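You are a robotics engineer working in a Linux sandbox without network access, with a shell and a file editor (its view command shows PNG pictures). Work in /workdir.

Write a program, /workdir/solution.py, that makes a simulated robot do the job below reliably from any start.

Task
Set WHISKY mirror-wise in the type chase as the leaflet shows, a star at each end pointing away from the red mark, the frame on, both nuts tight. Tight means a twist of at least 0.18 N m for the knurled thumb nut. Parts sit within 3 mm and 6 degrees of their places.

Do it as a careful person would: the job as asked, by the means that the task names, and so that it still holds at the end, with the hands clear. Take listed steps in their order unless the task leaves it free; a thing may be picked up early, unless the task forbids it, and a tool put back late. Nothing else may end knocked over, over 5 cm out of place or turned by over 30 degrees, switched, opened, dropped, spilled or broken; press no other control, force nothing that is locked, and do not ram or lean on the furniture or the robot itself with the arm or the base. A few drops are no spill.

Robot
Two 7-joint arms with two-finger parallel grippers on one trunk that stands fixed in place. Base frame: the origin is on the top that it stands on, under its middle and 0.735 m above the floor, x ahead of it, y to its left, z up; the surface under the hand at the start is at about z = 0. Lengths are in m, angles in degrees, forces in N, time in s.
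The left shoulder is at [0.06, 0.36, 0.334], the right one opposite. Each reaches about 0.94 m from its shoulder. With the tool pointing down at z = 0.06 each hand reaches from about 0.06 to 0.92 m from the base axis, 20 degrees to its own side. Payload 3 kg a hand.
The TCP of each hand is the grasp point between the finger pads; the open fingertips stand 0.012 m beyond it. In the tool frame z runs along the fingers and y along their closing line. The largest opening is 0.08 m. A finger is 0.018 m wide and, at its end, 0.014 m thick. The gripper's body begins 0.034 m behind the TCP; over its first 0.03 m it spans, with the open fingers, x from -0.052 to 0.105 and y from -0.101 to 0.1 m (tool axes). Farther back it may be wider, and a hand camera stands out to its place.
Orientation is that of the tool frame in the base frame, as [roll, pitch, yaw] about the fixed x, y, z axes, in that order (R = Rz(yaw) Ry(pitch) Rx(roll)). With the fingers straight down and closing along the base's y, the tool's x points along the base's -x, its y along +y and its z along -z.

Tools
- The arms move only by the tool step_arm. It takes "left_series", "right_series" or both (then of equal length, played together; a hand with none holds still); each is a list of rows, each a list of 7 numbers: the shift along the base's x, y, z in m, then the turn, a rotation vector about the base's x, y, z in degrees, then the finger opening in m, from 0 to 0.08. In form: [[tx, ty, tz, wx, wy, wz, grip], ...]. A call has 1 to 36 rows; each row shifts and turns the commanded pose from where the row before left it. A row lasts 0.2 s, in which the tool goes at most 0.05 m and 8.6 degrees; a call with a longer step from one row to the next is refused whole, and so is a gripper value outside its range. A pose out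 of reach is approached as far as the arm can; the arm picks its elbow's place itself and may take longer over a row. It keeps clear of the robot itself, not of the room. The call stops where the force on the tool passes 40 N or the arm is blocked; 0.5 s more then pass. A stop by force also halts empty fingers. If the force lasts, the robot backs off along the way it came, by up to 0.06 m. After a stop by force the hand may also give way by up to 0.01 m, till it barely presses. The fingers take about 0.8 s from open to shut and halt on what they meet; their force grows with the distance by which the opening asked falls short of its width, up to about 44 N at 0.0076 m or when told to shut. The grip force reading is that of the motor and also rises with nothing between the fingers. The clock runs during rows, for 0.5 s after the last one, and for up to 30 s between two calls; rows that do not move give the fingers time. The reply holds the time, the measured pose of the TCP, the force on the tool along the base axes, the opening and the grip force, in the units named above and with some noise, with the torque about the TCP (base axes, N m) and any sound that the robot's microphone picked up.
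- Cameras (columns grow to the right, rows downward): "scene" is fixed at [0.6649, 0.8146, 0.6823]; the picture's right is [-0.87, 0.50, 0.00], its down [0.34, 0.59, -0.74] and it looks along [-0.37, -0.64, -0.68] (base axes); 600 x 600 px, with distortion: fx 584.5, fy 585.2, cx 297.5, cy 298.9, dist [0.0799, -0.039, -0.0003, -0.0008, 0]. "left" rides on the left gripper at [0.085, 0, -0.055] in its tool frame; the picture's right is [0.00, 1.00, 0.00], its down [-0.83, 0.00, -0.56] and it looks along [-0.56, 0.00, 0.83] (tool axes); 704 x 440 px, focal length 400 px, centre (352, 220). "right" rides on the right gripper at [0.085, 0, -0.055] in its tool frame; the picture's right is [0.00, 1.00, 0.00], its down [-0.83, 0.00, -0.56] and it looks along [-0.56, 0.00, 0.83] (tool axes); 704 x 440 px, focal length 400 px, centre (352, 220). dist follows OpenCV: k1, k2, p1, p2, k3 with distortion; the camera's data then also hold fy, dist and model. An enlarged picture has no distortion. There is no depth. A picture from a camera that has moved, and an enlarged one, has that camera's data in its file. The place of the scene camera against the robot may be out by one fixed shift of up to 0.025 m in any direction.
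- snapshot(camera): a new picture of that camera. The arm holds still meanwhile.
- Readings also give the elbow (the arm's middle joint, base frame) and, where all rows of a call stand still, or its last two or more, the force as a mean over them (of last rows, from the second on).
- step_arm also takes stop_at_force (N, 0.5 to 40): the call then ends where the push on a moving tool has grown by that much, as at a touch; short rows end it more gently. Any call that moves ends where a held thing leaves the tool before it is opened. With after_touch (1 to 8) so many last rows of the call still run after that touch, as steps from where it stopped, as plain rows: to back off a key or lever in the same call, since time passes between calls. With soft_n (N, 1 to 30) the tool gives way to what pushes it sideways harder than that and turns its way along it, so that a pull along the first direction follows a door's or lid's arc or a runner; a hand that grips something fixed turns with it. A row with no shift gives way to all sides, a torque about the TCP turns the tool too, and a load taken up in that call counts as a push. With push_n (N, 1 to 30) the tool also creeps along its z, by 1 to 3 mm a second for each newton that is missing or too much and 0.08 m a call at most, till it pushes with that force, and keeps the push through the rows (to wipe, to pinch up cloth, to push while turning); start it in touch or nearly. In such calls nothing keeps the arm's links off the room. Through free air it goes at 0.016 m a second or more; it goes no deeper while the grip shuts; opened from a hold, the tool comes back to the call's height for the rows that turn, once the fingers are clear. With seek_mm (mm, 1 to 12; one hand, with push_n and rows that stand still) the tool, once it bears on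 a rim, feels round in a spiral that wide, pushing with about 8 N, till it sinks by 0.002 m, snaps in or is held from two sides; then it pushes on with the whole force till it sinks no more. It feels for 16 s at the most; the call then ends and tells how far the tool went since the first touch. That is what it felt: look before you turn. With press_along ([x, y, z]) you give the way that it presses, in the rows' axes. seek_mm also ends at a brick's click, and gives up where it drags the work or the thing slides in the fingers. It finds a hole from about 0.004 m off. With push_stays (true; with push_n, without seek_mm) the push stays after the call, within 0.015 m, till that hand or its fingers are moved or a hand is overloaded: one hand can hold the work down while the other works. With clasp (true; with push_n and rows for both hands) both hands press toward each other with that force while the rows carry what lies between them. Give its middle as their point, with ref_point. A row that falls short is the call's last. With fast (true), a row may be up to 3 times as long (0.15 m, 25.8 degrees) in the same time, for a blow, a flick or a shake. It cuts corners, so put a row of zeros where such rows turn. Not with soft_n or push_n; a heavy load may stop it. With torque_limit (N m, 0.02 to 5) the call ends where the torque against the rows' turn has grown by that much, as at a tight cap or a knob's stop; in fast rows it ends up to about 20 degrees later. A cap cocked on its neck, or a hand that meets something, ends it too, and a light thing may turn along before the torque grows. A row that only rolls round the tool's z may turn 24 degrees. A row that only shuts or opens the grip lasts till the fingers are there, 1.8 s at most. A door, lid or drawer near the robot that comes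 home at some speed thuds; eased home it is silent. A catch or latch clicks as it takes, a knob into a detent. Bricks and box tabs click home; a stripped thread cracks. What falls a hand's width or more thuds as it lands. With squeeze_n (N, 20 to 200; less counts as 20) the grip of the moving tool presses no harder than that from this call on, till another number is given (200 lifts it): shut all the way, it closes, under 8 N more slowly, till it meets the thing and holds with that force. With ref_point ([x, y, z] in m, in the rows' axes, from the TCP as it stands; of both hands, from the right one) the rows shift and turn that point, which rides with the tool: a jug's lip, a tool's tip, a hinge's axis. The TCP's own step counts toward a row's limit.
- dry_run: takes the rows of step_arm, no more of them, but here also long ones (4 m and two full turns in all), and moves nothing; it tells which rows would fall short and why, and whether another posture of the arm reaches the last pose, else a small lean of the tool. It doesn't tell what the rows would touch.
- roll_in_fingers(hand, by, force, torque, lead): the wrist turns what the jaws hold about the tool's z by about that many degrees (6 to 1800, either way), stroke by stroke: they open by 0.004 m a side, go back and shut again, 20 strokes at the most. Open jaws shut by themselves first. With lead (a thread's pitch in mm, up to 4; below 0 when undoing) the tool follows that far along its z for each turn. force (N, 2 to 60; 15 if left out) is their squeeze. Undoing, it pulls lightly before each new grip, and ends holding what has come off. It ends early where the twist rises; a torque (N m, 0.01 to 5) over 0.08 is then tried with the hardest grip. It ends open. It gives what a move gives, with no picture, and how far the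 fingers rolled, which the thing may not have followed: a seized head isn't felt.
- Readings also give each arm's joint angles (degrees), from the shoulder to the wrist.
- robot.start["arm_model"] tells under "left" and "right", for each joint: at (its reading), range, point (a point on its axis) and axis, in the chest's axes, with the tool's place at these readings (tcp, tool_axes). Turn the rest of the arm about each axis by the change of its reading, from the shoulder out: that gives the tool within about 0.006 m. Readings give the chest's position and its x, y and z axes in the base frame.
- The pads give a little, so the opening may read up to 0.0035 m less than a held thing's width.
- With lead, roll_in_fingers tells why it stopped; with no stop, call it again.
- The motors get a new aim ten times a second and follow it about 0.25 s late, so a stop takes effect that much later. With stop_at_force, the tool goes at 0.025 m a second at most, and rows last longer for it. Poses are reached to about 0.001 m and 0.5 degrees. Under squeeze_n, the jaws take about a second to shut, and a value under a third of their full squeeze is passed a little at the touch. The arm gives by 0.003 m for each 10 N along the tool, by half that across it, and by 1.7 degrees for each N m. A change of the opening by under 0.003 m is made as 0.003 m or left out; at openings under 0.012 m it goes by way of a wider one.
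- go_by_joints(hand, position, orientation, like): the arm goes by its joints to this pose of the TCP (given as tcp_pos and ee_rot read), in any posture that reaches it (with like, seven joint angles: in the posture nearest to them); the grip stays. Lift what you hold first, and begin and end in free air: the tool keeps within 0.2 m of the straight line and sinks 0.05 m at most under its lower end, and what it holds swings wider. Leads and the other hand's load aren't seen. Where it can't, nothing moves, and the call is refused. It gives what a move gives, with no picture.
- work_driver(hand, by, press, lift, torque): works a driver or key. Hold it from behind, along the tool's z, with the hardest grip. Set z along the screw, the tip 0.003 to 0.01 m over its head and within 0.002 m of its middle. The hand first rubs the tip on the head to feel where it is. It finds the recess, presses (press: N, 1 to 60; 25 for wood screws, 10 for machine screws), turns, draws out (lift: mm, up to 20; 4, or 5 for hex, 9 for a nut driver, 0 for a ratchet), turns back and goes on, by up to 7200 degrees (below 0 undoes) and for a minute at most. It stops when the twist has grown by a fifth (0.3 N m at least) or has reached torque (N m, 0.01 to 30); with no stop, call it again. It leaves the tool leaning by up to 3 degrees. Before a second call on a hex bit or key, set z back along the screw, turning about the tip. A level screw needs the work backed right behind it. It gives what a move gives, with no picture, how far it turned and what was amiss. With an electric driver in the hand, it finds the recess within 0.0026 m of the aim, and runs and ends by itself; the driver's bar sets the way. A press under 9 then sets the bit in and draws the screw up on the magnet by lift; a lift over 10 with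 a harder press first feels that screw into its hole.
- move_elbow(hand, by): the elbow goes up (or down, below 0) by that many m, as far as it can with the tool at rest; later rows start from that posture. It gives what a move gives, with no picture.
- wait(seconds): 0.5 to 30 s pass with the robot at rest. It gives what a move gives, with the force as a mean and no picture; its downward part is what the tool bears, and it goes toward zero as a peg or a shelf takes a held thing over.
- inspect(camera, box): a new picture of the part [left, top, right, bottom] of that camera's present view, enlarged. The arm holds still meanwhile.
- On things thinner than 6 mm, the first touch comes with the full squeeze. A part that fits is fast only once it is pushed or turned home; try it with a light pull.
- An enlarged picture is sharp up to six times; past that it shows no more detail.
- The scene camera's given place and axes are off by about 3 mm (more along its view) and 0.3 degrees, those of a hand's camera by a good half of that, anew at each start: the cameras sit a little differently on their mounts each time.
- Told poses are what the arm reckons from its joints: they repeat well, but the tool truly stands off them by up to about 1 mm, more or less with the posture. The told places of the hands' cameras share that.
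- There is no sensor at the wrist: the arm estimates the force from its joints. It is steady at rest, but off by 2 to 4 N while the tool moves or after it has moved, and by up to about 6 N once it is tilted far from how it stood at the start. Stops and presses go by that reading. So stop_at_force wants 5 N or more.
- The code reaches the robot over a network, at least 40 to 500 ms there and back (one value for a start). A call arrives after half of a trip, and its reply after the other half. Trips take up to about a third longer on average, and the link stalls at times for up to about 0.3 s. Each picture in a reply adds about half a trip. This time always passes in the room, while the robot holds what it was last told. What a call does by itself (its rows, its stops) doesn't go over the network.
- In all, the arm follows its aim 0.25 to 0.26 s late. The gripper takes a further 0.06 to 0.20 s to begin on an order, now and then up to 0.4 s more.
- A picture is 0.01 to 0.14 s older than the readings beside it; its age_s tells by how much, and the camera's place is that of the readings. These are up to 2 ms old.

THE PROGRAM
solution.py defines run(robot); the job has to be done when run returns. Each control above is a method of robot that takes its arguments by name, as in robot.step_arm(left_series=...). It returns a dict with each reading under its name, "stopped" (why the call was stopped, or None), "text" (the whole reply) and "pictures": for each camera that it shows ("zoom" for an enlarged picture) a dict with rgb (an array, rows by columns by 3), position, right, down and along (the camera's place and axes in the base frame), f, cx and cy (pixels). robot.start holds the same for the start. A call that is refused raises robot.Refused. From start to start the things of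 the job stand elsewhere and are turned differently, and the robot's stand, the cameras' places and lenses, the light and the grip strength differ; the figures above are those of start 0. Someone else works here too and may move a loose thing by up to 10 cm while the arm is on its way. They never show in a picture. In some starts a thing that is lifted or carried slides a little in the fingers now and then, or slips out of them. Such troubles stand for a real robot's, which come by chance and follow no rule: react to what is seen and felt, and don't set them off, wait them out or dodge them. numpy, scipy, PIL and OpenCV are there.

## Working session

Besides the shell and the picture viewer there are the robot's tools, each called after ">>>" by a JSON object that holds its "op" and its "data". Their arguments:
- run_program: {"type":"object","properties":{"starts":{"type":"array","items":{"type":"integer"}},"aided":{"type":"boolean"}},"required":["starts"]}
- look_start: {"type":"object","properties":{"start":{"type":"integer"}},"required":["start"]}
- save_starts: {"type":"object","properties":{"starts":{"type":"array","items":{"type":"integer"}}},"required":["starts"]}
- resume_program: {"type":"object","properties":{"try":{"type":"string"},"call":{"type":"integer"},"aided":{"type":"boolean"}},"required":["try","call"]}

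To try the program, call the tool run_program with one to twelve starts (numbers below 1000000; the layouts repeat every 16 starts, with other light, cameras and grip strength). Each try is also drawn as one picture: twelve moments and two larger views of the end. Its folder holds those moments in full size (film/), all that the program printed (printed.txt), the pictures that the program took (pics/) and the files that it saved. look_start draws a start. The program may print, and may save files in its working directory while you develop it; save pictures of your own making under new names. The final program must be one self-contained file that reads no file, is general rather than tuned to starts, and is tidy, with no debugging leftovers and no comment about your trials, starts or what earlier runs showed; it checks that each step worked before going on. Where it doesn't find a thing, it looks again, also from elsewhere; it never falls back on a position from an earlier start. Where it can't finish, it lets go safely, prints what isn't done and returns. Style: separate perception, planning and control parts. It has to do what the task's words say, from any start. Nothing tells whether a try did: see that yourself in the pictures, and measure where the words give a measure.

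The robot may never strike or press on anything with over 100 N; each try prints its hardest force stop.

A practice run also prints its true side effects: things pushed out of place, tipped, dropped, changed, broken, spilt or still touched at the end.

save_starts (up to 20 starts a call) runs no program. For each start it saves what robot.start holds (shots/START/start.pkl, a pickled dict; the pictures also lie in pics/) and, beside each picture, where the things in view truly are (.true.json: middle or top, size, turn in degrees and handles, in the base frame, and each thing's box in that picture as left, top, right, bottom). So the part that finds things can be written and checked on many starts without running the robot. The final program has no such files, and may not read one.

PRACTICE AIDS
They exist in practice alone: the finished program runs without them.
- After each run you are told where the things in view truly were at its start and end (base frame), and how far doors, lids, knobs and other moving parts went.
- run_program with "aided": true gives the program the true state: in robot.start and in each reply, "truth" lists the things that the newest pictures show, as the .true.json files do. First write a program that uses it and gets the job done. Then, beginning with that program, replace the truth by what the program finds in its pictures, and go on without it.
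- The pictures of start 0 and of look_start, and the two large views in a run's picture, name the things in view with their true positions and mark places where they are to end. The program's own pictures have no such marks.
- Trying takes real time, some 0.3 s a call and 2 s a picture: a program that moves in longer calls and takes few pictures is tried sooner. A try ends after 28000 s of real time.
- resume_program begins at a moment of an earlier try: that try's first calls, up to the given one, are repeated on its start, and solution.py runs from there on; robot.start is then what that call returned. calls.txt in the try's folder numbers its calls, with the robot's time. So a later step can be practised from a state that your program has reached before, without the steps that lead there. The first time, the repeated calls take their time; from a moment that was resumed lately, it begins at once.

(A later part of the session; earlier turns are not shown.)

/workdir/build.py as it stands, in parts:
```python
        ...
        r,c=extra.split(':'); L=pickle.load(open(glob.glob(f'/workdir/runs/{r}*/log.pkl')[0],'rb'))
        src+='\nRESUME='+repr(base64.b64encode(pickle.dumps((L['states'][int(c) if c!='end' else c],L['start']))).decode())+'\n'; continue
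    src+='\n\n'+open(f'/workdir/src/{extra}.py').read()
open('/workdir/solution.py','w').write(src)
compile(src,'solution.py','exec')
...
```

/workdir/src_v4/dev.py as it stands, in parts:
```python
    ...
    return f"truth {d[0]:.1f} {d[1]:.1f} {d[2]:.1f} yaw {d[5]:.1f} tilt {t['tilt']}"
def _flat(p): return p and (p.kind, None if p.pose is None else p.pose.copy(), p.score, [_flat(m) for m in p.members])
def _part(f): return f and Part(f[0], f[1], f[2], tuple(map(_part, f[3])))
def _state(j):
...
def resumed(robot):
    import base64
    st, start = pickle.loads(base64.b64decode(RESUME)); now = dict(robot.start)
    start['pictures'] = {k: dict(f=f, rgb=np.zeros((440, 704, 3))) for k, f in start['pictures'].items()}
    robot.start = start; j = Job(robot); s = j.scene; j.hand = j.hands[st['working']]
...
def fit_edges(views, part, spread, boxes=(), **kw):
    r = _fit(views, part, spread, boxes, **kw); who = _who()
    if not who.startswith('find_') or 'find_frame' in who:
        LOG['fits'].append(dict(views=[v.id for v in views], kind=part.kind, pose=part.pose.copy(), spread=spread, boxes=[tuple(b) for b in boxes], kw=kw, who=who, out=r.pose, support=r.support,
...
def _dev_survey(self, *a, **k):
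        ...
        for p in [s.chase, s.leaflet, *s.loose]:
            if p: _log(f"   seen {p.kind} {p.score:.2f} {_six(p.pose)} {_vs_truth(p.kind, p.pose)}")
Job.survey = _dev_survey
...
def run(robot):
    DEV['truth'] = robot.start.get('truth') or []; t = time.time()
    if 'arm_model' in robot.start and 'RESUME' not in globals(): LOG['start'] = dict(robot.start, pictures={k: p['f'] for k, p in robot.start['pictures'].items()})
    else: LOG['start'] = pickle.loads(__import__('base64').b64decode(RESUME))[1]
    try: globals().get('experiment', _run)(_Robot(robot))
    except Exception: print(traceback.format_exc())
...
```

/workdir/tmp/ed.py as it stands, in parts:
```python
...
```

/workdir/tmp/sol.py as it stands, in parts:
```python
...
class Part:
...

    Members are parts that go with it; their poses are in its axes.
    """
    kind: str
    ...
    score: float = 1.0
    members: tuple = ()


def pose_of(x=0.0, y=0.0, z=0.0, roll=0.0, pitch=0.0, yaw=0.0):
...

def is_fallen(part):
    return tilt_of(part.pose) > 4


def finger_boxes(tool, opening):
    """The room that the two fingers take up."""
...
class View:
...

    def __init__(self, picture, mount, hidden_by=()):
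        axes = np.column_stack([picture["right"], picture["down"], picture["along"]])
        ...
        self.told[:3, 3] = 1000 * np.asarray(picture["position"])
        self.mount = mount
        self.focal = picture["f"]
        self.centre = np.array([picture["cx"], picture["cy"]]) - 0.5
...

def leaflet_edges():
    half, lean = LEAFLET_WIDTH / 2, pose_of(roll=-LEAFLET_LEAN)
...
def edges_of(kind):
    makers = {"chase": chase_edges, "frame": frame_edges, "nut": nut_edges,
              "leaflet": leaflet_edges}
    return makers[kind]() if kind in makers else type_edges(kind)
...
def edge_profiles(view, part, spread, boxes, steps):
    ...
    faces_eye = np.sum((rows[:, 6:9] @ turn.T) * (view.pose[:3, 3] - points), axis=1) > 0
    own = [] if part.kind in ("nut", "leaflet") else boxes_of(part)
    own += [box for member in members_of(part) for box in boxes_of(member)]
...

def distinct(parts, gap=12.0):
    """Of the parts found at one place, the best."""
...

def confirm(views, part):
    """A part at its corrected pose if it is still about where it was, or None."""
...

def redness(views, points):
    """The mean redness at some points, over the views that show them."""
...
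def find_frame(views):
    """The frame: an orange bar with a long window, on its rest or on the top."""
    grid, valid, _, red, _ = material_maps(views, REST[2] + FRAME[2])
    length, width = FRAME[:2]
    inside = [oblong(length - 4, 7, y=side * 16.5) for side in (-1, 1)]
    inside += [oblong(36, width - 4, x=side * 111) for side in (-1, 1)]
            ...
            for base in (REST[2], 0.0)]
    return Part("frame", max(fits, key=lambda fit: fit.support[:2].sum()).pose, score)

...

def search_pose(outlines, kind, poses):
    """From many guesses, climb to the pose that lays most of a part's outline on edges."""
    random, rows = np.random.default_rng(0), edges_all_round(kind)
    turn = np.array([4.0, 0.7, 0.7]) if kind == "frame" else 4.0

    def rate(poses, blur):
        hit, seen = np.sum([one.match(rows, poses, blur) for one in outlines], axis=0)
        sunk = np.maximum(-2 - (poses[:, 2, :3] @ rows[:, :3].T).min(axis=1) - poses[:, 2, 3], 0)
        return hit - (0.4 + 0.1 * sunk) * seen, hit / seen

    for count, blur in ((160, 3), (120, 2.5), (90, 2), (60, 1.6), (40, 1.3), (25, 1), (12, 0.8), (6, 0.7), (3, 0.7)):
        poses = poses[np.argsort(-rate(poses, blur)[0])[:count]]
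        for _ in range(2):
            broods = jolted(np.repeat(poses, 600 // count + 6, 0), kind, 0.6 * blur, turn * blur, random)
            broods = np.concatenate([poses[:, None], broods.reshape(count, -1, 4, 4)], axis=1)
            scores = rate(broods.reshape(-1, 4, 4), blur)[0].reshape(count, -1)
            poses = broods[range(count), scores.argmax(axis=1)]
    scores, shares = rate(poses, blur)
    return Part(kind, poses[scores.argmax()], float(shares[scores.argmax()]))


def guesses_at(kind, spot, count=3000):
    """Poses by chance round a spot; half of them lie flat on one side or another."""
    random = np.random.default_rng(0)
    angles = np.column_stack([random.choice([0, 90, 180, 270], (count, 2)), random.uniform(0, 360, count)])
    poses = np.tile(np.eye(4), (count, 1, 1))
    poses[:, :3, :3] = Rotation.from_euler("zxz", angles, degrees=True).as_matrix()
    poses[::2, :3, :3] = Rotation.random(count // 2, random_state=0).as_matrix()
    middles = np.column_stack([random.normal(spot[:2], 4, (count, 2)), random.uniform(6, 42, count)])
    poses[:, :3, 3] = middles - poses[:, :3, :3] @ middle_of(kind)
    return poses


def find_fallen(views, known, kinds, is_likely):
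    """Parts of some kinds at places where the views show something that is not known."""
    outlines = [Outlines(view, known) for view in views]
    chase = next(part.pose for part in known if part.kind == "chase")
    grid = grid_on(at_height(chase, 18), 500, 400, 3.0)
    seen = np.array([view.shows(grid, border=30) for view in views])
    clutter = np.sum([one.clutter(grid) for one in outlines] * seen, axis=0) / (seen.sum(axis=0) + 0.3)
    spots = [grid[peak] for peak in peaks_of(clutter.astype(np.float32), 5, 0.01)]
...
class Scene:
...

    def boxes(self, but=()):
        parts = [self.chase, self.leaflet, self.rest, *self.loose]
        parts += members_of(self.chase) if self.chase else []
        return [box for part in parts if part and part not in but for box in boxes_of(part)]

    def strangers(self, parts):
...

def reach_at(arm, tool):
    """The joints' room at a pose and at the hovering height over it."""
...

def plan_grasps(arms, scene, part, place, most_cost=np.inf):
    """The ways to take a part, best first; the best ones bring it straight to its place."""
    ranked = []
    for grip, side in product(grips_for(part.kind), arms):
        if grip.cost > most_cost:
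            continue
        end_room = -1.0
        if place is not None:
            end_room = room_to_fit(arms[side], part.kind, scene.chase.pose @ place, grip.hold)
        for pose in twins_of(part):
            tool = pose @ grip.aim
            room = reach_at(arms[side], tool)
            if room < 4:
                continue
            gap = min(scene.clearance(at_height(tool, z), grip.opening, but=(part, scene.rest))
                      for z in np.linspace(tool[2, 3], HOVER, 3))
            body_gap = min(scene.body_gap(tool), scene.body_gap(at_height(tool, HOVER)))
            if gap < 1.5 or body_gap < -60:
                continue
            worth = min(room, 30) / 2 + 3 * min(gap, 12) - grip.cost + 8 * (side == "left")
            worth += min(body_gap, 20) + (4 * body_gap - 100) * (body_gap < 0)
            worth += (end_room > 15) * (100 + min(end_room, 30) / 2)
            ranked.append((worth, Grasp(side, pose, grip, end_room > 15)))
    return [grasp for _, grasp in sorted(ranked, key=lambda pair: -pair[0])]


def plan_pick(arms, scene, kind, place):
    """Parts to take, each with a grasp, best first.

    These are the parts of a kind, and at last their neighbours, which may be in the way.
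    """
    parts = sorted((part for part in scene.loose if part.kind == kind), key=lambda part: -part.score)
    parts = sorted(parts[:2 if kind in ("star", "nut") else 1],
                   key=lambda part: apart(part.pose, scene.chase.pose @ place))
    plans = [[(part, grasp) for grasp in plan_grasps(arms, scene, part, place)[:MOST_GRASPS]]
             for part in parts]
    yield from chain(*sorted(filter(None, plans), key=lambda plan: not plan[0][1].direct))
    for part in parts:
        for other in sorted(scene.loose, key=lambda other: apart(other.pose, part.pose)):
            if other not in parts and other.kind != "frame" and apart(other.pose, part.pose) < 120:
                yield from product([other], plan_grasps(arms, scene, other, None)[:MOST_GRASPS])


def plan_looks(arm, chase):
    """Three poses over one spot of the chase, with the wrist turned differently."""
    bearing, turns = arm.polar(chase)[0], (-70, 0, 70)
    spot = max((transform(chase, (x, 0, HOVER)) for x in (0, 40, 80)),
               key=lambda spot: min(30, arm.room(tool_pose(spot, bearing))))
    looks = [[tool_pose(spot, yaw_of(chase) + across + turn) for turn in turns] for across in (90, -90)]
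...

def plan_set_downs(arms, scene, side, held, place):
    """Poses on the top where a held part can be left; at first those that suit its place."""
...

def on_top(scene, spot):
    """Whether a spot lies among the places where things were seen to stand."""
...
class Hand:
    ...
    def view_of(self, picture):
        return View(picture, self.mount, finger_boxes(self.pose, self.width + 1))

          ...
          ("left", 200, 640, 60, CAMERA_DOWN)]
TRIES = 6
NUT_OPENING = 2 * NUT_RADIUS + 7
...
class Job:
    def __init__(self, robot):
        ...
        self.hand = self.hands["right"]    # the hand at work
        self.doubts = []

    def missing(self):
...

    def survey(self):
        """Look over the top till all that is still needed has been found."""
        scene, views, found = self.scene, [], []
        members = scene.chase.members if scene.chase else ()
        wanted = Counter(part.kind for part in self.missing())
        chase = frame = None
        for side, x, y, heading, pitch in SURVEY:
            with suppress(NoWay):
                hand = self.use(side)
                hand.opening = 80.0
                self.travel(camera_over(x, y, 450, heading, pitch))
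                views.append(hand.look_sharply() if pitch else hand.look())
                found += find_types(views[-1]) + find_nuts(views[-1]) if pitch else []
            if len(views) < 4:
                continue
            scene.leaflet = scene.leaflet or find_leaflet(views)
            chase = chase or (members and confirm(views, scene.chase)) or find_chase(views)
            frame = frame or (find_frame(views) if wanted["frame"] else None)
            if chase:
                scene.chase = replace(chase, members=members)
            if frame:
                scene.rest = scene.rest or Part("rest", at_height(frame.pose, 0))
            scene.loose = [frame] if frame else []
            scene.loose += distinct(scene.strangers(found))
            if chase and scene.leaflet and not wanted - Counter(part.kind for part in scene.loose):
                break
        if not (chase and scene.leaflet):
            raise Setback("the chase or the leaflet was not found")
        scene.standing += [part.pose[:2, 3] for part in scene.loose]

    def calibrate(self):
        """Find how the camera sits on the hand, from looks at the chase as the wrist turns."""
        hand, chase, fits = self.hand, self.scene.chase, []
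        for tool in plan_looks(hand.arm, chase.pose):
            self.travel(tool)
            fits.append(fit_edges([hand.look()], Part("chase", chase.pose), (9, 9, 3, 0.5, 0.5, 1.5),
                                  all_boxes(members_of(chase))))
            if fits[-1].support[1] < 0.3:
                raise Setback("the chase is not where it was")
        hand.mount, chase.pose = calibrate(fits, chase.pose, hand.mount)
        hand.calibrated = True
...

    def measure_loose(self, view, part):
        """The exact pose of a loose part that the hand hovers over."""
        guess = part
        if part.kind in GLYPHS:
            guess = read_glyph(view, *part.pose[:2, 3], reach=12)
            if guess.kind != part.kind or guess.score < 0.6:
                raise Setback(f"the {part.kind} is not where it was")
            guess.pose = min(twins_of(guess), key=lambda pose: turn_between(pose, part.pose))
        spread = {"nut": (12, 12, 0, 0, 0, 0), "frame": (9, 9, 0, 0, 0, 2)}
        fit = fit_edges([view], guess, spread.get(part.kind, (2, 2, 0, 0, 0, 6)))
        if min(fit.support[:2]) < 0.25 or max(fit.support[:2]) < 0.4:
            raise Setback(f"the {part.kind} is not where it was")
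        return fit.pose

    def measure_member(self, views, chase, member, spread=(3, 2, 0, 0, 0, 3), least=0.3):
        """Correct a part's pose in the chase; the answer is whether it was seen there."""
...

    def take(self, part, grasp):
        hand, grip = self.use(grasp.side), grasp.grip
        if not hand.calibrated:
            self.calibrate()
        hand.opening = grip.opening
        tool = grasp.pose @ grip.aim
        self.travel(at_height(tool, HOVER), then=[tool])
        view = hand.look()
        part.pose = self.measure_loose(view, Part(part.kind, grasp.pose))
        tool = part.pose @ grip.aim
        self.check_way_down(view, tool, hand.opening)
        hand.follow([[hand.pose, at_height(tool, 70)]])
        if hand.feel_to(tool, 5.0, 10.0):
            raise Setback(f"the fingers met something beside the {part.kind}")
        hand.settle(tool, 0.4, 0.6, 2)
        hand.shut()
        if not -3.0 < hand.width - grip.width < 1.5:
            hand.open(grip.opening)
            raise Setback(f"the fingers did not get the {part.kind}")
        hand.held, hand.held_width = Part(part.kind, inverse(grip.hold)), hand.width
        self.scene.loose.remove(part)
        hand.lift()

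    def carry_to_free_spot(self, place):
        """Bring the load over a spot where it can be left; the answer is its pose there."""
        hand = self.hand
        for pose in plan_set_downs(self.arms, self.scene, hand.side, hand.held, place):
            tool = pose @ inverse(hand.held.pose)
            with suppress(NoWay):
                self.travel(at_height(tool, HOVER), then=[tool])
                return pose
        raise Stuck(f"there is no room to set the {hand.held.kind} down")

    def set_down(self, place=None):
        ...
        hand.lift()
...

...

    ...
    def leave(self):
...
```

```bash
cd /workdir && cat > tmp/e1.py <<'E'
from ed import *
sub(A,'''    Members are parts that go with it; their poses are in its axes.
    """''','''    Members are parts that go with it; their poses are in its axes. A fallen part may lie in
    any way and on anything.
    """''')
sub(A,'''    members: tuple = ()
''','''    members: tuple = ()
    fallen: bool = False
''')
sub(A,'''def is_fallen(part):
    return tilt_of(part.pose) > 4


''','')
sub(B,'''    makers = {"chase": chase_edges, "frame": frame_edges, "nut": nut_edges,
              "leaflet": leaflet_edges}''','''    makers = {"chase": chase_edges, "frame": frame_edges, "nut": nut_edges,
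              "collar": collar_edges, "leaflet": leaflet_edges}''')
sub(B,'''def leaflet_edges():''','''def collar_edges():
    """The ring that a nut shows when it lies upside down."""
    return circle(0, NUT_COLLAR[0], NUT_HEIGHT, count=32)


def leaflet_edges():''')
sub(B,'own = [] if part.kind in ("nut", "leaflet") else boxes_of(part)','own = [] if part.kind in ("nut", "collar", "leaflet") else boxes_of(part)')
sub(B,'''def distinct(parts, gap=12.0):''','''def is_upside_down(views, part):
    """Whether what was taken for an upright nut shows its collar."""
    return part.kind == "nut" and fit_edges(
        views, Part("collar", part.pose), (1, 1, 0, 0, 0, 0), blur=0.5).support[:2].mean() > 0.28


def distinct(parts, gap=12.0):''')
between(B,'def confirm(views, part):','def redness','''def confirm(views, part, spread, boxes=(), least=0.3):
    """A part at its corrected pose if it is about where it is thought to be, or None."""
    fit = fit_edges(views, part, spread, boxes, blur=0.6)
    return replace(part, pose=fit.pose) if min(fit.support[:2]) > least else None


''')
sub(B,'''    """The frame: an orange bar with a long window, on its rest or on the top."""''','''    """The frame: an orange bar with a long window, on its rest or on the top.

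    Its score tells how well it fits as lying flat.
    """''')
sub(B,'''    return Part("frame", max(fits, key=lambda fit: fit.support[:2].sum()).pose, score)''','''    return max((Part("frame", fit.pose, min(fit.support[:2])) for fit in fits),
               key=lambda part: part.score)''')
between(B,'def search_pose(outlines',None,'''def search_pose(outlines, kind, poses):
    """From many guesses, climb to the pose that lays most of a part's outline on edges."""
    random, rows = np.random.default_rng(0), edges_all_round(kind)
    turn = np.array([4.0, 0.7, 0.7]) if kind == "frame" else 4.0

    def rate(poses, blur):
        hit, seen = np.sum([one.match(rows, poses, blur) for one in outlines], axis=0)
        lowest = (poses[:, 2, :3] @ rows[:, :3].T).min(axis=1) + poses[:, 2, 3]
        return hit - (0.4 + 0.1 * np.maximum(-2 - lowest, 0)) * seen

    for count, blur in zip((160, 120, 90, 60, 40, 25, 12, 6, 3),
                           (3, 2.5, 2, 1.6, 1.3, 1, 0.8, 0.7, 0.7)):
        poses = poses[np.argsort(-rate(poses, blur))[:count]]
        for _ in range(2):
            broods = np.repeat(poses, 600 // count + 6, 0)
            broods = jolted(broods, kind, 0.6 * blur, turn * blur, random).reshape(count, -1, 4, 4)
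            broods = np.concatenate([poses[:, None], broods], axis=1)
            scores = rate(broods.reshape(-1, 4, 4), blur).reshape(count, -1)
            poses = broods[range(count), scores.argmax(axis=1)]
    return poses[rate(poses, blur).argmax()]


def guesses_at(kind, spot, count=4000):
    """Poses by chance round a spot. Half of a small part's poses lie square on some side."""
    random = np.random.default_rng(0)
    if kind == "frame":
        turns = Rotation.from_euler("xyz", random.normal(
            (0, 0, yaw_of(spot)), (20, 8, 2), (count, 3)), degrees=True).as_matrix()
    else:
        angles = np.column_stack([90 * random.integers(4, size=(count, 2)), 360 * random.random(count)])
        turns = Rotation.from_euler("zxz", angles, degrees=True).as_matrix()
        turns[::2] = Rotation.random(count // 2, random_state=0).as_matrix()
    middles = np.column_stack([random.normal(spot[:2, 3], 5, (count, 2)), random.uniform(5, 60, count)])
    poses = np.tile(np.eye(4), (count, 1, 1))
    poses[:, :3, :3], poses[:, :3, 3] = turns, middles - turns @ middle_of(kind)
    return poses


def fit_fallen(outlines, kind, spot, known):
    """The way for a part to lie at a spot that best explains the three nearest views."""
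    near = sorted(outlines, key=lambda one: (not one.view.shows(spot[:3, 3], border=30),
                                             apart(one.view.pose, spot)))[:3]
    part = Part(kind, search_pose(near, kind, guesses_at(kind, spot)))
    fit = fit_edges([one.view for one in near], part, (1.5, 1.5, 1.5, 2, 2, 2), all_boxes(known), 0.6)
    return Part(kind, fit.pose, fit.support[:3].mean(), fallen=True)


def find_fallen_frame(views, known, flat):
    """The frame as it leans or lies on something, if that fits better than lying flat."""
    part = fit_fallen([Outlines(view, known) for view in views], "frame", flat.pose, known)
    differs = tilt_of(part.pose) > 3 or abs(part.pose[2, 3] - flat.pose[2, 3]) > 4
    return part if differs and part.score > flat.score + 0.1 else flat


def find_fallen(views, known, wanted):
    """Types and nuts, counted by their kinds, at places where the views show something unknown."""
    outlines = [Outlines(view, known) for view in views]
    chase = next(part.pose for part in known if part.kind == "chase")
    grid = grid_on(at_height(chase, 18), 500, 400, 3.0)
    seen = np.array([view.shows(grid, border=30) for view in views])
    clutter = np.sum([one.clutter(grid) for one in outlines] * seen, axis=0) / (seen.sum(axis=0) + 0.3)
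    candidates, found = [], []
    for peak, kind in product(peaks_of(clutter.astype(np.float32), 5, 0.01, len(wanted) + 7), wanted):
        candidates.append(fit_fallen(outlines, kind, pose_of(*grid[peak]), known))
        candidates[-1].score += 4 * min(clutter[peak], 0.05)
    for part in sorted(candidates, key=lambda part: -part.score):
        lacking = wanted[part.kind] > sum(other.kind == part.kind for other in found)
        middle = part.pose @ pose_of(*middle_of(part.kind))
        if lacking and part.score > 0.7 and all(
                apart(middle, other.pose @ pose_of(*middle_of(other.kind))) > 15 for other in found):
            found.append(part)
    return found
''')
# planning
sub(C,'''    def boxes(self, but=()):
        parts = [self.chase, self.leaflet, self.rest, *self.loose]
        parts += members_of(self.chase) if self.chase else []
        return [box for part in parts if part and part not in but for box in boxes_of(part)]
''','''    def parts(self, but=()):
        parts = [self.chase, self.leaflet, self.rest, *self.loose]
        parts += members_of(self.chase) if self.chase else []
        return [part for part in parts if part and part not in but]

    def boxes(self, but=()):
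        return all_boxes(self.parts(but))
''')
sub(C,'''def reach_at(arm, tool):''','''def handles_of(part):
    """Where a fallen part can be pinched: poses in its axes that close along y, with the widths."""
    if part.kind == "frame":
        rail = (FRAME[1] - WINDOW[1]) / 2
        places = product((0, 55, -55), (0, (FRAME[1] - rail) / 2, (rail - FRAME[1]) / 2))
        return [(pose_of(x, y, FRAME[2] / 2), rail if y else FRAME[1]) for x, y in places
                if y or abs(part.pose[2, 1]) < 0.2]
    if part.kind == "nut":
        uphill = np.degrees(np.arctan2(part.pose[2, 1], part.pose[2, 0]))
        turns = range(0, 180, 30) if abs(part.pose[2, 2]) > 0.95 else (0,)
        return [(pose_of(z=NUT_HEIGHT - 4, yaw=uphill + turn), 2 * NUT_RADIUS) for turn in turns]
    z, depth = (31, BODY_DEPTH) if tilt_of(part.pose) < 135 else (6, FOOT_DEPTH)
    return [(pose_of(z=z), depth), (pose_of(z=z, yaw=90), TYPE_WIDTH[part.kind])]


@lru_cache(maxsize=None)
def hand_depth(pitch):
    """How far the hand reaches below its TCP at a pitch."""
    return -transform(tool_pose((0, 0, 0), 0, pitch), hand_points(50))[:, 2].min()


def grips_for_fallen(part):
    """The ways to hold a fallen part. The less the hand must tip to stand it up, the better."""
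    grips = []
    for (handle, width), turn, pitch, play, rise in product(
            handles_of(part), (0, 180), (0, -12, -25), (16, 7), (0, 4, 8)):
        place = part.pose @ handle
        slope, rise = abs(place[2, 1]), rise + max(0, hand_depth(pitch) + 1 - place[2, 3])
        if slope > 0.72 or rise > 13:
            continue
        level = tool_pose(place[:3, 3], heading_of(place) + turn, pitch)
        closing = level[:3, 1] * np.sign(level[:3, 1] @ place[:3, 1])
        squaring = Rotation.align_vectors([place[:3, 1]], [closing])[0].as_rotvec(degrees=True)
        aim = inverse(part.pose) @ raised(level, rise)
        hold = inverse(part.pose) @ stepped(level, np.r_[0, 0, 0, squaring]) @ inverse(level) @ raised(level, rise)
        tip = pitch_of(hold)
        cost = (abs(tip) if tip > -35 else 360 + tip) + 60 * slope + 2 * rise + 16 - play
        grips.append(Grip(aim, hold, width + play + 0.5 * width * slope, width, cost))
    return grips


def reach_at(arm, tool):''')
between(C,'def plan_grasps(','def plan_pick(','''def plan_grasps(arms, scene, part, place, most_cost=np.inf):
    """The ways to take a part, best first; the best ones bring it straight to its place."""
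    grips, poses = grips_for(part.kind), twins_of(part)
    beside = (part, scene.rest) if part.kind == "frame" else (part,)
    if part.fallen:
        grips, poses, beside, place = grips_for_fallen(part), [part.pose], (part,), None
    ranked = []
    for grip, side in product(grips, arms):
        if grip.cost > most_cost:
            continue
        end_room = -1.0
        if place is not None:
            end_room = room_to_fit(arms[side], part.kind, scene.chase.pose @ place, grip.hold)
        for pose in poses:
            tool = pose @ grip.aim
            room = reach_at(arms[side], tool)
            if room < 4:
                continue
            gap = min(scene.clearance(at_height(tool, z), grip.opening, but=beside)
                      for z in np.linspace(tool[2, 3], HOVER, 3))
            body_gap = min(scene.body_gap(tool), scene.body_gap(at_height(tool, HOVER)))
            if gap < 1.5 or body_gap < -60:
                continue
            worth = min(room, 30) / 2 + 3 * min(gap, 12) - grip.cost + 8 * (side == "left")
            worth += min(body_gap, 20) + (4 * body_gap - 100) * (body_gap < 0)
            worth += (end_room > 15) * (100 + min(end_room, 30) / 2)
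            ranked.append((worth, Grasp(side, pose, grip, end_room > 15)))
    return [grasp for _, grasp in sorted(ranked, key=lambda pair: -pair[0])[:MOST_GRASPS]]


''')
between(C,'def plan_pick(','def plan_looks(','''def plan_pick(arms, scene, kind, place):
    """Parts to take, each with a grasp, best first.

    Any fallen part comes first, then the parts of a kind, and at last their neighbours, which
    may be in the way.
    """
    def ways(part, place=None):
        return list(product([part], plan_grasps(arms, scene, part, place)))

    yield from chain(*(ways(part) for part in scene.loose if part.fallen))
    parts = sorted((part for part in scene.loose if part.kind == kind), key=lambda part: -part.score)
    parts = sorted(parts[:2 if kind in ("star", "nut") else 1],
                   key=lambda part: apart(part.pose, scene.chase.pose @ place))
    plans = [ways(part, place) for part in parts if not part.fallen]
    yield from chain(*sorted(filter(None, plans), key=lambda plan: not plan[0][1].direct))
    for part in parts:
        for other in sorted(scene.loose, key=lambda other: apart(other.pose, part.pose)):
            if other not in parts and other.kind != "frame" and apart(other.pose, part.pose) < 120:
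                yield from ways(other)


''')
between(C,'def plan_set_downs(','def on_top(','''def plan_release(held):
    """The tool's pitch and height for leaving a load: upright if may be, or else on its side."""
    upright = pitch_of(inverse(held.pose))
    rights_itself = 50 if held.kind == "nut" else 13    # from this tilt
    ranked = []
    for pitch in [*range(-30, 76, 3), *[upright] * (-50 < upright < 76)]:
        load = Part(held.kind, tool_pose((0, 0, 0), 0, pitch) @ held.pose)
        under = -min(corners_of(box)[:, 2].min() for box in boxes_of(load))
        drop, tilt = max(0, hand_depth(round(pitch)) + 1.5 - under), tilt_of(load.pose)
        cost = tilt if tilt < rights_itself else 80 + min(abs(tilt - 90), 13) + abs(pitch) / 10
        ranked.append((cost + 2 * drop + 100 * (drop > 15), pitch, under + drop))
    return min(ranked)[1:]


def plan_set_downs(arms, scene, side, held, place):
    """Poses of the tool that leave a load on the top; at first those that suit its place."""
    pitch, height = plan_release(held)
    offset = transform(tool_pose((0, 0, 0), 0, pitch) @ held.pose, middle_of(held.kind))

    def tools():
        for spot in free_spots(arms, scene):
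            for turn in (0, 180, 45, 225, -45, 135, 90, 270):
                over = pose_of(*spot[:2, 3], yaw=arms[side].polar(spot)[0] + turn)
                tool = over @ tool_pose((*-offset[:2], height), 0, pitch)
                if (reach_at(arms[side], tool) >= 20 and scene.body_gap(at_height(tool, HOVER)) >= 20
                        and scene.clearance(raised(tool, 5), 50, held=held) >= 7):
                    yield tool

    def suits(tool):
        grasps = plan_grasps(arms, scene, standing(held, tool), place, most_cost=1)
        return any(grasp.direct for grasp in grasps[:1])

    if place is not None and not held.fallen:
        yield from islice(filter(suits, tools()), 8)
    yield from islice(tools(), 0, 60, 3)


def standing(held, tool):
    """An upright load as it stands on the top when it is let go."""
    pose = tool @ held.pose
    return Part(held.kind, pose_of(*pose[:2, 3], yaw=yaw_of(pose)))


''')
# job
between(E,'    def survey(self):','    def calibrate(self):','''    def survey(self):
        """Look over the top till all that is still needed has been found."""
        scene, views, found, complete = self.scene, [], [], False
        first = not scene.standing[2:]
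        for side, x, y, heading, pitch in SURVEY:
            with suppress(NoWay):
                hand = self.use(side)
                hand.opening = 80.0
                self.travel(camera_over(x, y, 450, heading, pitch))
                views.append(hand.look_sharply() if pitch else hand.look())
                found += find_types(views[-1]) + find_nuts(views[-1]) if pitch else []
                complete = len(views) >= 4 and self.take_stock(views, found)
            if complete:
                break
        if not (scene.chase and scene.leaflet):
            raise Setback("the chase or the leaflet was not found")
        scene.standing += [part.pose[:2, 3] for part in scene.loose]
        views = [view for view in views[1:] if view.calibrated]
        if views and not complete:
            scene.loose += find_fallen(views, scene.parts(), self.lost() - Counter(["frame"]))

    def lost(self):
        """The kinds of the parts that are still needed and are not known to lie anywhere."""
        return (Counter(part.kind for part in self.missing())
                - Counter(part.kind for part in self.scene.loose))

    def take_stock(self, views, found):
        """Note where things are in views from above; the answer is whether nothing lacks."""
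        scene = self.scene
        scene.leaflet = scene.leaflet or find_leaflet(views)
        members = scene.chase.members if scene.chase else ()
        chase = (members and confirm(views, scene.chase, (6, 6, 0, 0, 0, 2.5))) or find_chase(views)
        if not chase:
            return False
        scene.chase, scene.loose = replace(chase, members=members), []
        self.adopt(views)
        frame = find_frame(views) if self.lost()["frame"] else None
        if frame:
            scene.rest = scene.rest or Part("rest", at_height(frame.pose, 0))
            scene.loose.append(frame)
        scene.loose += [part for part in distinct(scene.strangers(found))
                        if not is_upside_down(views, part)]
        if frame and len(members) == len(LINE):
            scene.loose[0] = find_fallen_frame(views[1:], scene.parts(but=[frame]), frame)
        return scene.leaflet and not self.lost()

    def adopt(self, views):
        """Count the next part as fitted if it has come to sit in its place after all."""
        chase = self.scene.chase
        for part in self.missing()[:1]:
            spread = (1, 1, 4, 1, 1, 0) if part.kind == "nut" else (6, 2, 0, 0, 0, 3)
            guess = raised(chase.pose @ part.pose, 3.0 * (part.kind == "nut"))
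            part = confirm(views, Part(part.kind, guess), spread, self.scene.boxes(), 0.55)
            if part:
                chase.members += (Part(part.kind, inverse(chase.pose) @ part.pose),)

''')
sub(E,"        first = not scene.standing[2:]\n","")
sub(B,'''    def __init__(self, picture, mount, hidden_by=()):''','''    def __init__(self, picture, mount, hidden_by=(), calibrated=False):''')
sub(B,'''        self.mount = mount
''','''        self.mount, self.calibrated = mount, calibrated
''')
sub(D,"return View(picture, self.mount, finger_boxes(self.pose, self.width + 1))","return View(picture, self.mount, finger_boxes(self.pose, self.width + 1), self.calibrated)")
sub(E,'''        guess = part
        if part.kind in GLYPHS:
            guess = read_glyph(view, *part.pose[:2, 3], reach=12)
            if guess.kind != part.kind or guess.score < 0.6:
                raise Setback(f"the {part.kind} is not where it was")
            guess.pose = min(twins_of(guess), key=lambda pose: turn_between(pose, part.pose))
        spread = {"nut": (12, 12, 0, 0, 0, 0), "frame": (9, 9, 0, 0, 0, 2)}
        fit = fit_edges([view], guess, spread.get(part.kind, (2, 2, 0, 0, 0, 6)))
        if min(fit.support[:2]) < 0.25 or max(fit.support[:2]) < 0.4:
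            raise Setback(f"the {part.kind} is not where it was")
        return fit.pose
''','''        find = measure_fallen if part.fallen else measure_upright
        pose = find(view, part, self.scene.boxes(but=self.scene.loose))
        if pose is None:
            raise Setback(f"the {part.kind} is not where it was")
        return pose
''')
between(E,'    def measure_loose(self','    def measure_member(','')
open(B,'a').write('''

# ---- Measuring a loose part from close by

def measure_upright(view, part):
    """The exact pose of an upright part, or None if it is not about where it is thought to be."""
    guess = part
    if part.kind in GLYPHS:
        guess = read_glyph(view, *part.pose[:2, 3], reach=12)
        guess.pose = min(twins_of(guess), key=lambda pose: turn_between(pose, part.pose))
        if guess.kind != part.kind or guess.score < 0.6 or turn_between(guess.pose, part.pose) > 15:
            return None
    spread = {"nut": (12, 12, 0, 0, 0, 0), "frame": (9, 9, 0, 0, 0, 2)}
    fit = fit_edges([view], guess, spread.get(part.kind, (2, 2, 0, 0, 0, 6)))
    return fit.pose if min(fit.support[:2]) > 0.25 and max(fit.support[:2]) > 0.4 else None


def measure_fallen(view, part, boxes):
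    """The same for a fallen part. One view does not tell its height, so that is kept."""
    fit = fit_edges([view], part, (4, 4, 4, 2, 2, 2), boxes, blur=0.5)
    if fit.support[:3].mean() < 0.3:
        return None
    was, now = (transform(pose, middle_of(part.kind)) for pose in (part.pose, fit.pose))
    sight = now - view.pose[:3, 3]
    return pose_of(*now - was + sight * (was - now)[2] / sight[2]) @ part.pose
''')
between(E,'    def take(self, part, grasp):','    def take_any(','''    def take(self, part, grasp):
        hand, grip = self.use(grasp.side), grasp.grip
        if not hand.calibrated:
            self.calibrate()
        hand.opening = grip.opening
        tool = grasp.pose @ grip.aim
        self.travel(at_height(tool, HOVER), then=[tool])
        view = hand.look()
        pose = (measure_fallen(view, part, self.scene.boxes(but=[part])) if part.fallen
                else measure_upright(view, Part(part.kind, grasp.pose)))
        if pose is None:
            raise Setback(f"the {part.kind} is not where it was")
        part.pose, tool = pose, pose @ grip.aim
        self.check_way_down(view, tool, hand.opening)
        hand.follow([[hand.pose, at_height(tool, max(70, tool[2, 3] + 25))]])
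        if not hand.feel_to(tool, 5.0, 10.0):
            hand.settle(tool, 0.4, 0.6, 2)
        elif not part.fallen or hand.pose[2, 3] > tool[2, 3] + 4:
            raise Setback(f"the fingers met something beside the {part.kind}")
        hand.shut()
        if not (hand.width > 5 if part.fallen else -3.0 < hand.width - grip.width < 1.5):
            hand.open(grip.opening)
            raise Setback(f"the fingers did not get the {part.kind}")
        hand.held = Part(part.kind, inverse(grip.hold), fallen=part.fallen)
        hand.held_width = min(hand.width, grip.width)
        self.scene.loose.remove(part)
        hand.lift()

    def carry_to_free_spot(self, place):
        """Bring the load over a spot where it can be left."""
        hand = self.hand
        for tool in plan_set_downs(self.arms, self.scene, hand.side, hand.held, place):
            with suppress(NoWay):
                return self.travel(at_height(tool, HOVER), then=[tool])
        raise Stuck(f"there is no room to set the {hand.held.kind} down")

    def set_down(self, place=None):
        """Leave the load on a free spot, from which it can be taken straight to its place."""
        hand, held = self.hand, self.hand.held
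        hand.lift()
        with suppress(Setback):
            self.measure_load(hand.look())
        self.carry_to_free_spot(place)
        with suppress(Setback):
            self.measure_load(hand.look())
        pitch, height = plan_release(held)
        tool = tool_pose((*hand.pose[:2, 3], height), heading_of(hand.pose), pitch)
        if abs(pitch - pitch_of(hand.pose)) > 15:
            tool = at_height(hand.pose, height + 5)
        hand.follow([[hand.pose, at_height(tool, HOVER)]])
        hand.feel_to(raised(tool, 12), 5.0)
        hand.feel_to(raised(tool, -1.0), 2.0)
        if not held.fallen:
            self.scene.loose.append(standing(held, hand.pose))
        hand.open(hand.width + 16)
        hand.lift()

''')
sub(E,'''            self.set_down(place if self.hand.held.kind == kind else None)
''','''            held = self.hand.held
            self.set_down(place if held.kind == kind else None)
            if held.fallen:
                self.survey()
''')
sub(V,"p.score, [_flat(m) for m in p.members])","p.score, [_flat(m) for m in p.members], p.fallen)")
sub(V,"tuple(map(_part, f[3])))","tuple(map(_part, f[3])), *f[4:])")
sub(V,"if not who.startswith('find_') or 'find_frame' in who:","if not who.startswith(('find_', 'is_up', 'fit_fallen')) or 'find_frame' in who:")
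sub(V,'''seen {p.kind} {p.score:.2f}''','''seen {p.kind}{' FALLEN' * p.fallen} {p.score:.2f}''')
E
PYTHONPATH=tmp python3 tmp/e1.py && python3 build.py && grep -h "frame find_frame" runs/034*/log.txt runs/029*/log.txt | awk '{print}' | sed 's/move.*support//' | cut -c1-90 | head -30
```

```text
built 2074 lines
   fit0 frame find_frame<survey<attempt  [0.79 0.72 0.73 0.71 0.73 0.73] truth 0.3 0.0 0.0
   fit1 frame find_frame<survey<attempt  [0.28 0.41 0.34 0.32 0.3  0.42] truth 1.6 4.7 -14
   fit20 frame find_frame<survey<recover  [0.79 0.74 0.75 0.73 0.74 0.74] truth 0.4 0.2 0.
   fit21 frame find_frame<survey<recover  [0.28 0.47 0.38 0.44 0.33 0.48] truth 1.8 4.7 -1
   fit0 frame find_frame<survey<attempt  [0.51 0.64 0.58 0.58 0.5  0.6 ] truth 2.1 -1.5 -0
   fit1 frame find_frame<survey<attempt  [0.46 0.51 0.47 0.51 0.42 0.5 ] truth 0.2 3.5 -14
   fit0 frame find_frame<survey<attempt  [0.6  0.73 0.64 0.7  0.56 0.73] truth 0.5 -0.7 -0
   fit1 frame find_frame<survey<attempt  [0.3  0.58 0.46 0.56 0.33 0.51] truth -0.5 5.2 -1
   fit0 frame find_frame<survey<attempt  [0.63 0.6  0.49 0.56 0.43 0.61] truth 1.1 -1.9 0.
   fit1 frame find_frame<survey<attempt  [0.27 0.47 0.35 0.51 0.26 0.43] truth 5.0 0.1 -14
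   fit0 frame find_frame<survey<attempt  [0.81 0.75 0.78 0.73 0.8  0.75] truth 0.7 2.0 0.0
   fit1 frame find_frame<survey<attempt  [0.3  0.53 0.43 0.53 0.33 0.5 ] truth -3.3 6.8 -1
   fit0 frame find_frame<survey<attempt  [0.65 0.63 0.6  0.6  0.58 0.6 ] truth 0.7 -0.6 0.
   fit1 frame find_frame<survey<attempt  [0.27 0.44 0.35 0.43 0.28 0.4 ] truth 3.8 4.2 -14
   fit5 frame find_frame<survey<recover  [0.69 0.59 0.62 0.57 0.67 0.62] truth 0.7 0.0 0.0
   fit6 frame find_frame<survey<recover  [0.27 0.39 0.31 0.38 0.25 0.35] truth 4.0 4.3 -14
   fit22 frame find_frame<survey<recover  [0.72 0.6  0.62 0.59 0.65 0.61] truth 0.8 -0.5 0
   fit23 frame find_frame<survey<recover  [0.29 0.4  0.32 0.39 0.26 0.37] truth 4.0 4.1 -1
   fit0 frame find_frame<survey<attempt  [0.8  0.79 0.78 0.75 0.77 0.79] truth 0.3 0.1 0.0
   fit1 frame find_frame<survey<attempt  [0.27 0.44 0.35 0.37 0.32 0.45] truth 1.6 4.7 -14
   fit0 frame find_frame<survey<attempt  [0.66 0.87 0.73 0.83 0.63 0.87] truth 0.8 0.1 -0.
   fit1 frame find_frame<survey<attempt  [0.34 0.68 0.53 0.67 0.39 0.63] truth -2.7 5.0 -1
   fit46 frame find_frame<survey<recover  [0.75 0.66 0.63 0.64 0.63 0.7 ] truth -0.3 0.3 0
   fit47 frame find_frame<survey<recover  [0.3  0.5  0.4  0.52 0.3  0.47] truth 3.8 4.9 -1
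   fit0 frame find_frame<survey<attempt  [0.73 0.65 0.64 0.64 0.65 0.67] truth -0.0 -1.8 -
   fit1 frame find_frame<survey<attempt  [0.25 0.52 0.41 0.55 0.28 0.47] truth -3.8 2.4 -1
   fit0 frame find_frame<survey<attempt  [0.48 0.65 0.57 0.61 0.43 0.61] truth 1.8 -1.4 -0
   fit1 frame find_frame<survey<attempt  [0.41 0.54 0.5  0.53 0.44 0.53] truth 0.2 3.6 -14
   fit23 frame find_frame<survey<recover  [0.73 0.63 0.67 0.59 0.68 0.6 ] truth 0.2 0.8 0.
   fit24 frame find_frame<survey<recover  [0.3  0.42 0.37 0.42 0.33 0.42] truth -0.1 5.4 -
```

```bash
cd /workdir && cat > tmp/e2.py <<'E'
from ed import *
sub(B,"Part(\"frame\", fit.pose, min(fit.support[:2]))","Part(\"frame\", fit.pose, fit.support[:2].mean())")
between(C,"        closing = level[:3, 1] *","        tip = pitch_of(hold)",'''        squaring = np.degrees(np.cross(level[:3, 1], place[:3, 1])) * (-1 if turn else 1)
        aim, hold = (inverse(stepped(place, np.r_[0, 0, 0, -share * squaring]) @ inverse(handle))
                     @ raised(level, rise) for share in (0, 1))
''')
sub(E,'''        """Bring the load over a spot where it can be left."""''','''        """Bring the load over a spot where it can be left; the answer is the tool's pose there."""''')
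sub(E,'''                return self.travel(at_height(tool, HOVER), then=[tool])
        raise Stuck''','''                self.travel(at_height(tool, HOVER), then=[tool])
                return tool
        raise Stuck''')
between(E,"        self.carry_to_free_spot(place)\n","        hand.feel_to(raised(tool, 12), 5.0)","        tool = self.carry_to_free_spot(place)\n")
sub(E,'''        chase = (members and confirm(views, scene.chase, (6, 6, 0, 0, 0, 2.5))) or find_chase(views)
''','''        chase = confirm(views, scene.chase, (6, 6, 0, 0, 0, 2.5)) if members else None
        chase = chase or find_chase(views) or scene.chase
''')
sub(E,'''    def calibrate(self):
        """Find how the camera sits on the hand, from looks at the chase as the wrist turns."""
        hand, chase, fits = self.hand, self.scene.chase, []
''','''    def calibrate(self, side):
        """Find how the camera sits on a hand, from looks at the chase as the wrist turns."""
        hand, chase, fits = self.use(side), self.scene.chase, []
''')
sub(E,"            self.calibrate()\n","            self.calibrate(grasp.side)\n")
sub(E,'''        steps = [("finding the parts", self.survey)]
''','''        steps = [("finding the parts", self.survey), ("checking the camera", self.calibrate, "left")]
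''')
sub(E,"            except Setback as setback:\n","            except (Setback, self.Refused) as setback:\n")
sub(E,"        with suppress(Setback, Stuck):\n","        with suppress(Setback, Stuck, self.Refused):\n")
sub(E,"        with suppress(Setback):\n            self.hand.lift()\n            self.park()","        with suppress(Setback, self.Refused):\n            self.hand.lift()\n            self.park()")
sub(E,"        self.doubts = []\n","        self.doubts, self.Refused = [], robot.Refused\n")
sub(E,"TRIES = 6","TRIES = 8")
E
PYTHONPATH=tmp python3 tmp/e2.py && python3 build.py && cd tmp && cat > t11.py <<'E'
from t7 import *
import sol
# adoption: supports for the last member (true) and the next (false)
for d in sorted(glob.glob('/workdir/runs/029*')+glob.glob('/workdir/runs/034*')+glob.glob('/workdir/runs/027*')):
    L=load(d.split('/')[-1]); vs=L['views']
    firsts=[i for i,v in enumerate(vs) if v['who'].startswith('look<survey')]
    for i in firsts[:3]:
        V=[view(L,k) for k in range(i,i+4)]; n=vs[i+3]['call']
        n=min(k for k in L['states'] if k!='end' and k>=n and L['states'][k]['chase']); j=job_at(L,n); ch=j.scene.chase; mem=list(ch.members); P=plan_members(); r=[]
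        for m in (len(mem)-1,len(mem)):
            if not 0<=m<11: continue
            ch.members=tuple(Part(x.kind,x.pose if x.pose is not None else P[a].pose) for a,x in enumerate(mem[:m])); part=P[m]; j.scene.loose=[]
            spread=(1,1,4,1,1,0) if part.kind=='nut' else (6,2,0,0,0,3)
            f=fit_edges(V,Part(part.kind,raised(ch.pose@part.pose,3.*(part.kind=='nut'))),spread,j.scene.boxes(),.6)
            r.append(f"{'TRUE' if m<len(mem) else 'false'} {part.kind} {f.support[:2]}")
        print(d[14:],i,r)
E
python3 t11.py
```

```text
built 2068 lines
027_start2 0 ['false star [0.15 0.22]']
027_start2 64 ['TRUE nut [0.83 0.75]', 'false nut [0.21 0.13]']
027_start3 0 ['false star [0.12 0.15]']
027_start3 9 ['false star [0.12 0.14]']
027_start3 18 ['false star [0.11 0.17]']
027_start4 0 ['false star [0.1  0.23]']
027_start4 40 ['TRUE K [0.52 0.78]', 'false Y [0.17 0.29]']
027_start4 48 ['TRUE K [0.55 0.76]', 'false Y [0.18 0.29]']
027_start5 0 ['false star [0.2  0.33]']
027_start5 40 ['TRUE K [0.56 0.77]', 'false Y [0.21 0.29]']
027_start5 48 ['TRUE Y [0.5  0.69]', 'false star [0.25 0.23]']
029_start10 0 ['false star [0.18 0.25]']
029_start11 0 ['false star [0.19 0.31]']
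029_start11 8 ['false star [0.16 0.29]']
029_start11 21 ['TRUE W [0.53 0.67]', 'false H [0.21 0.31]']
029_start12 0 ['false star [0.11 0.3 ]']
029_start12 68 ['TRUE nut [0.79 0.79]', 'false nut [0.23 0.16]']
029_start12 73 ['TRUE nut [0.79 0.82]', 'false nut [0.21 0.17]']
029_start13 0 ['false star [0.21 0.37]']
029_start13 33 ['TRUE S [0.55 0.77]', 'false K [0.19 0.29]']
029_start6 0 ['false star [0.13 0.3 ]']
029_start6 48 ['TRUE frame [0.83 0.82]', 'false nut [0.24 0.17]']
029_start7 0 ['false star [0.2 0.2]']
029_start7 19 ['TRUE W [0.48 0.65]', 'false H [0.14 0.19]']
029_start7 23 ['TRUE W [0.62 0.67]', 'false H [0.13 0.24]']
029_start8 0 ['false star [0.12 0.25]']
029_start8 37 ['TRUE H [0.41 0.67]', 'false I [0.31 0.48]']
029_start8 45 ['TRUE H [0.41 0.63]', 'false I [0.31 0.46]']
029_start9 0 ['false star [0.22 0.26]']
034_start12 0 ['false star [0.11 0.27]']
034_start12 16 ['TRUE W [0.46 0.82]', 'false H [0.16 0.2 ]']
034_start12 65 ['TRUE nut [0.79 0.81]', 'false nut [0.22 0.13]']
034_start7 0 ['false star [0.28 0.19]']
034_start8 0 ['false star [0.1  0.26]']
034_start9 0 ['false star [0.21 0.27]']
```

```bash
cd /workdir && cat > tmp/e3.py <<'E'
from ed import *
sub(B,"def confirm(views, part, spread, boxes=(), least=0.3):","def confirm(views, part, spread, boxes=()):")
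sub(B,"if min(fit.support[:2]) > least else None","if fit.support[:2].mean() > 0.42 else None")
sub(E,"spread, self.scene.boxes(), 0.55)","spread, self.scene.boxes())")
E
PYTHONPATH=tmp python3 tmp/e3.py && python3 build.py && cd tmp && cat > t12.py <<'E'
from t7 import *
L=load('029_start8'); V=[view(L,k) for k in range(37,41)]; n=L['views'][40]['call']
j=job_at(L,min(k for k in L['states'] if k!='end' and k>=n)); ch=j.scene.chase; print(six(ch.pose),[(m.kind,six(m.pose)) for m in ch.members])
print([(tname(t),t['centre'],t['tilt']) for t in L['views'][39]['truth'] if tname(t) in('I','H','chase')])
f=fit_edges(V,ch,(6,6,0,0,0,2.5),blur=.6); print(six(f.pose),f.support); ch.pose=f.pose
f=fit_edges(V,Part('I',ch.pose@slot_of(3)),(6,2,0,0,0,3),j.scene.boxes(),.6); print(six(inverse(ch.pose)@f.pose),f.support)
for d in sorted(glob.glob('/workdir/runs/029*')+glob.glob('/workdir/runs/034*')+glob.glob('/workdir/runs/027*')):
    L=load(d.split('/')[-1]); vs=L['views']
    for i in [i for i,v in enumerate(vs) if v['who'].startswith('look<survey')][1:3]:
        V=[view(L,k) for k in range(i,i+4)]; n=vs[i+3]['call']; j=job_at(L,min(k for k in L['states'] if k!='end' and k>=n)); ch=j.scene.chase
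        ch.members=tuple(m for m in ch.members if m.pose is not None)
        print(len(ch.members),fit_edges(V,ch,(6,6,0,0,0,2.5),blur=.6).support[:2],end='; ')
E
python3 t12.py
```

```text
built 2068 lines
[ 325.19  168.02    0.      0.      0.   -136.47] [('star', array([76.01, -0.23, 11.  ,  0.  ,  0.  , -0.47])), ('W', array([49.7,  0.2, 11. , -0. ,  0. ,  0. ])), ('H', array([21.22,  0.23, 11.  , -0.  ,  0.  ,  0.81]))]
[('chase', [0.331, 0.161, 0.022], 0), ('I', [0.325, 0.17, 0.03], 0), ('H', [0.308, 0.154, 0.03], 0)]
[ 325.15  167.99    0.      0.      0.   -136.44] [0.5  0.7  0.49 0.65 0.52 0.68]
[ 2.19 -0.11 11.   -0.    0.   -3.25] [0.31 0.49 0.35 0.43 0.32 0.3 ]
10 [0.54 0.69]; 0 [0.79 0.79]; 0 [0.81 0.76]; 6 [0.57 0.78]; 6 [0.57 0.76]; 6 [0.52 0.73]; 7 [0.5  0.68]; 0 [0.73 0.72]; 2 [0.6  0.73]; 10 [0.61 0.74]; 10 [0.6  0.79]; 5 [0.61 0.73]; 9 [0.53 0.75]; 2 [0.56 0.69]; 2 [0.6  0.71]; 3 [0.5 0.7]; 3 [0.53 0.71]; 2 [0.58 0.81]; 10 [0.59 0.8 ]; 
```

```bash
cd /workdir && cat > tmp/e4.py <<'E'
from ed import *
sub(B,".mean() > 0.42 else None",".mean() > 0.36 else None")
sub(E,'''        if frame and len(members) == len(LINE):
''','''        if frame and views[0].calibrated:
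''')
sub('build.py',"src+='\\nRESUME='+repr(base64.b64encode(pickle.dumps((L['states'][int(c) if c!='end' else c],L['start']))).decode())+'\\n'; continue",
 "src+='\\nRESUMES=globals().get(\"RESUMES\",[])+['+repr(base64.b64encode(pickle.dumps((L['states'][int(c) if c!='end' else c],L['start']))).decode())+']\\n'; continue")
sub(V,"    st, start = pickle.loads(base64.b64decode(RESUME)); now = dict(robot.start)\n",
'''    opts = [pickle.loads(base64.b64decode(r)) for r in RESUMES]; now = dict(robot.start)
    if len(opts) > 1:
        at = lambda T: np.array([t['centre'] for t in T if _tname(t) == 'leaflet'][0]); here = at(robot.snapshot(camera='scene')['truth'])
        opts.sort(key=lambda o: np.linalg.norm(at(o[1]['truth']) - here))
    st, start = opts[0]; LOG['start'] = dict(start)
''')
between(V,"    if 'arm_model' in robot.start and 'RESUME'","    try: globals()","    if 'RESUMES' not in globals(): LOG['start'] = dict(robot.start, pictures={k: p['f'] for k, p in robot.start['pictures'].items()})\n")
E
PYTHONPATH=tmp python3 tmp/e4.py && cp src/x1.py tmp/x1_drops.py && cat > src/x1.py <<'E'
def experiment(robot):
    job=resumed(robot); s=job.scene
    def stand():
        for _ in range(8):
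            job.survey()
            if not any(p.fallen for p in s.loose): return
            job.take_any('none',np.eye(4)); _log('HELD',job.hand.held.kind,pitch_of(inverse(job.hand.held.pose)),plan_release(job.hand.held))
            job.set_down()
    job.attempt(stand)
E
python3 build.py dev 033_start6:end 033_start7:end 033_start8:end 033_start10:end x1; for s in 6 7 8 10; do tail -1 runs/033_start$s/calls.txt | cut -c1-100; done
cd tmp && cat > t13.py <<'E'
from t7 import *
for run in sys.argv[1:]:
    L,V,j,known,odd=setup(run); s=j.scene
    for v in V: v.calibrated=True
    t0=time.time(); found=[p for v in V for p in find_types(v)+find_nuts(v)]
    ok=j.take_stock(V,found); print(run,ok,dict(j.lost()),len(s.chase.members),round(time.time()-t0))
    s.loose+=find_fallen(V,s.parts(),j.lost()-Counter(['frame'])); print('  time',round(time.time()-t0))
    for p in s.loose:
        if not p.fallen: continue
        t0=time.time(); gs=plan_grasps(j.arms,s,p,None); print('  ',p.kind,round(p.score,2),p.pose[:3,3],round(tilt_of(p.pose)),len(gs),round(time.time()-t0,1),end=' ')
        if gs:
            g=gs[0]; t=g.pose@g.grip.aim; h=Part(p.kind,inverse(g.grip.hold),fallen=True); rel=plan_release(h); s2=[x for x in s.loose]; s.loose.remove(p)
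            sd=next(plan_set_downs(j.arms,s,g.side,h,None),None); s.loose=s2
            print(g.side,t[:3,3],round(heading_of(t)),round(pitch_of(t)),round(g.grip.opening),'cost',round(g.grip.cost),'release',np.round(rel),round(tilt_of(tool_pose((0,0,0),0,rel[0])@h.pose)),sd is not None and (sd[:3,3],round(heading_of(sd))))
        else: print()
E
python3 t13.py 033_start6 033_start7 033_start8 033_start10
```

```text
built 2213 lines
289 440.9 s snapshot
277 452.6 s snapshot
337 454.8 s dry_run
225 409.0 s snapshot
033_start6 False {'I': 1, 'S': 1, 'K': 1, 'star': 1} 3 12
  time 38
   frame 0.79 [544.71 284.97  12.79] 6 0 4.8 
   S 0.94 [326.16 322.32   8.54] 89 16 0.3 Traceback (most recent call last):
  File "/workdir/tmp/t13.py", line 12, in <module>
    g=gs[0]; t=g.pose@g.grip.aim; h=Part(p.kind,inverse(g.grip.hold),fallen=True); rel=plan_release(h); s2=[x for x in s.loose]; s.loose.remove(p)
                                                                                       ~~~~~~~~~~~~^^^
  File "/workdir/tmp/sol.py", line 1355, in plan_release
    for pitch in [*range(-30, 76, 3), *[upright] * (-50 < upright < 76)]:
                                       ~~~~~~~~~~^~~~~~~~~~~~~~~~~~~~~~
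TypeError: can't multiply sequence by non-int of type 'numpy.bool'
```

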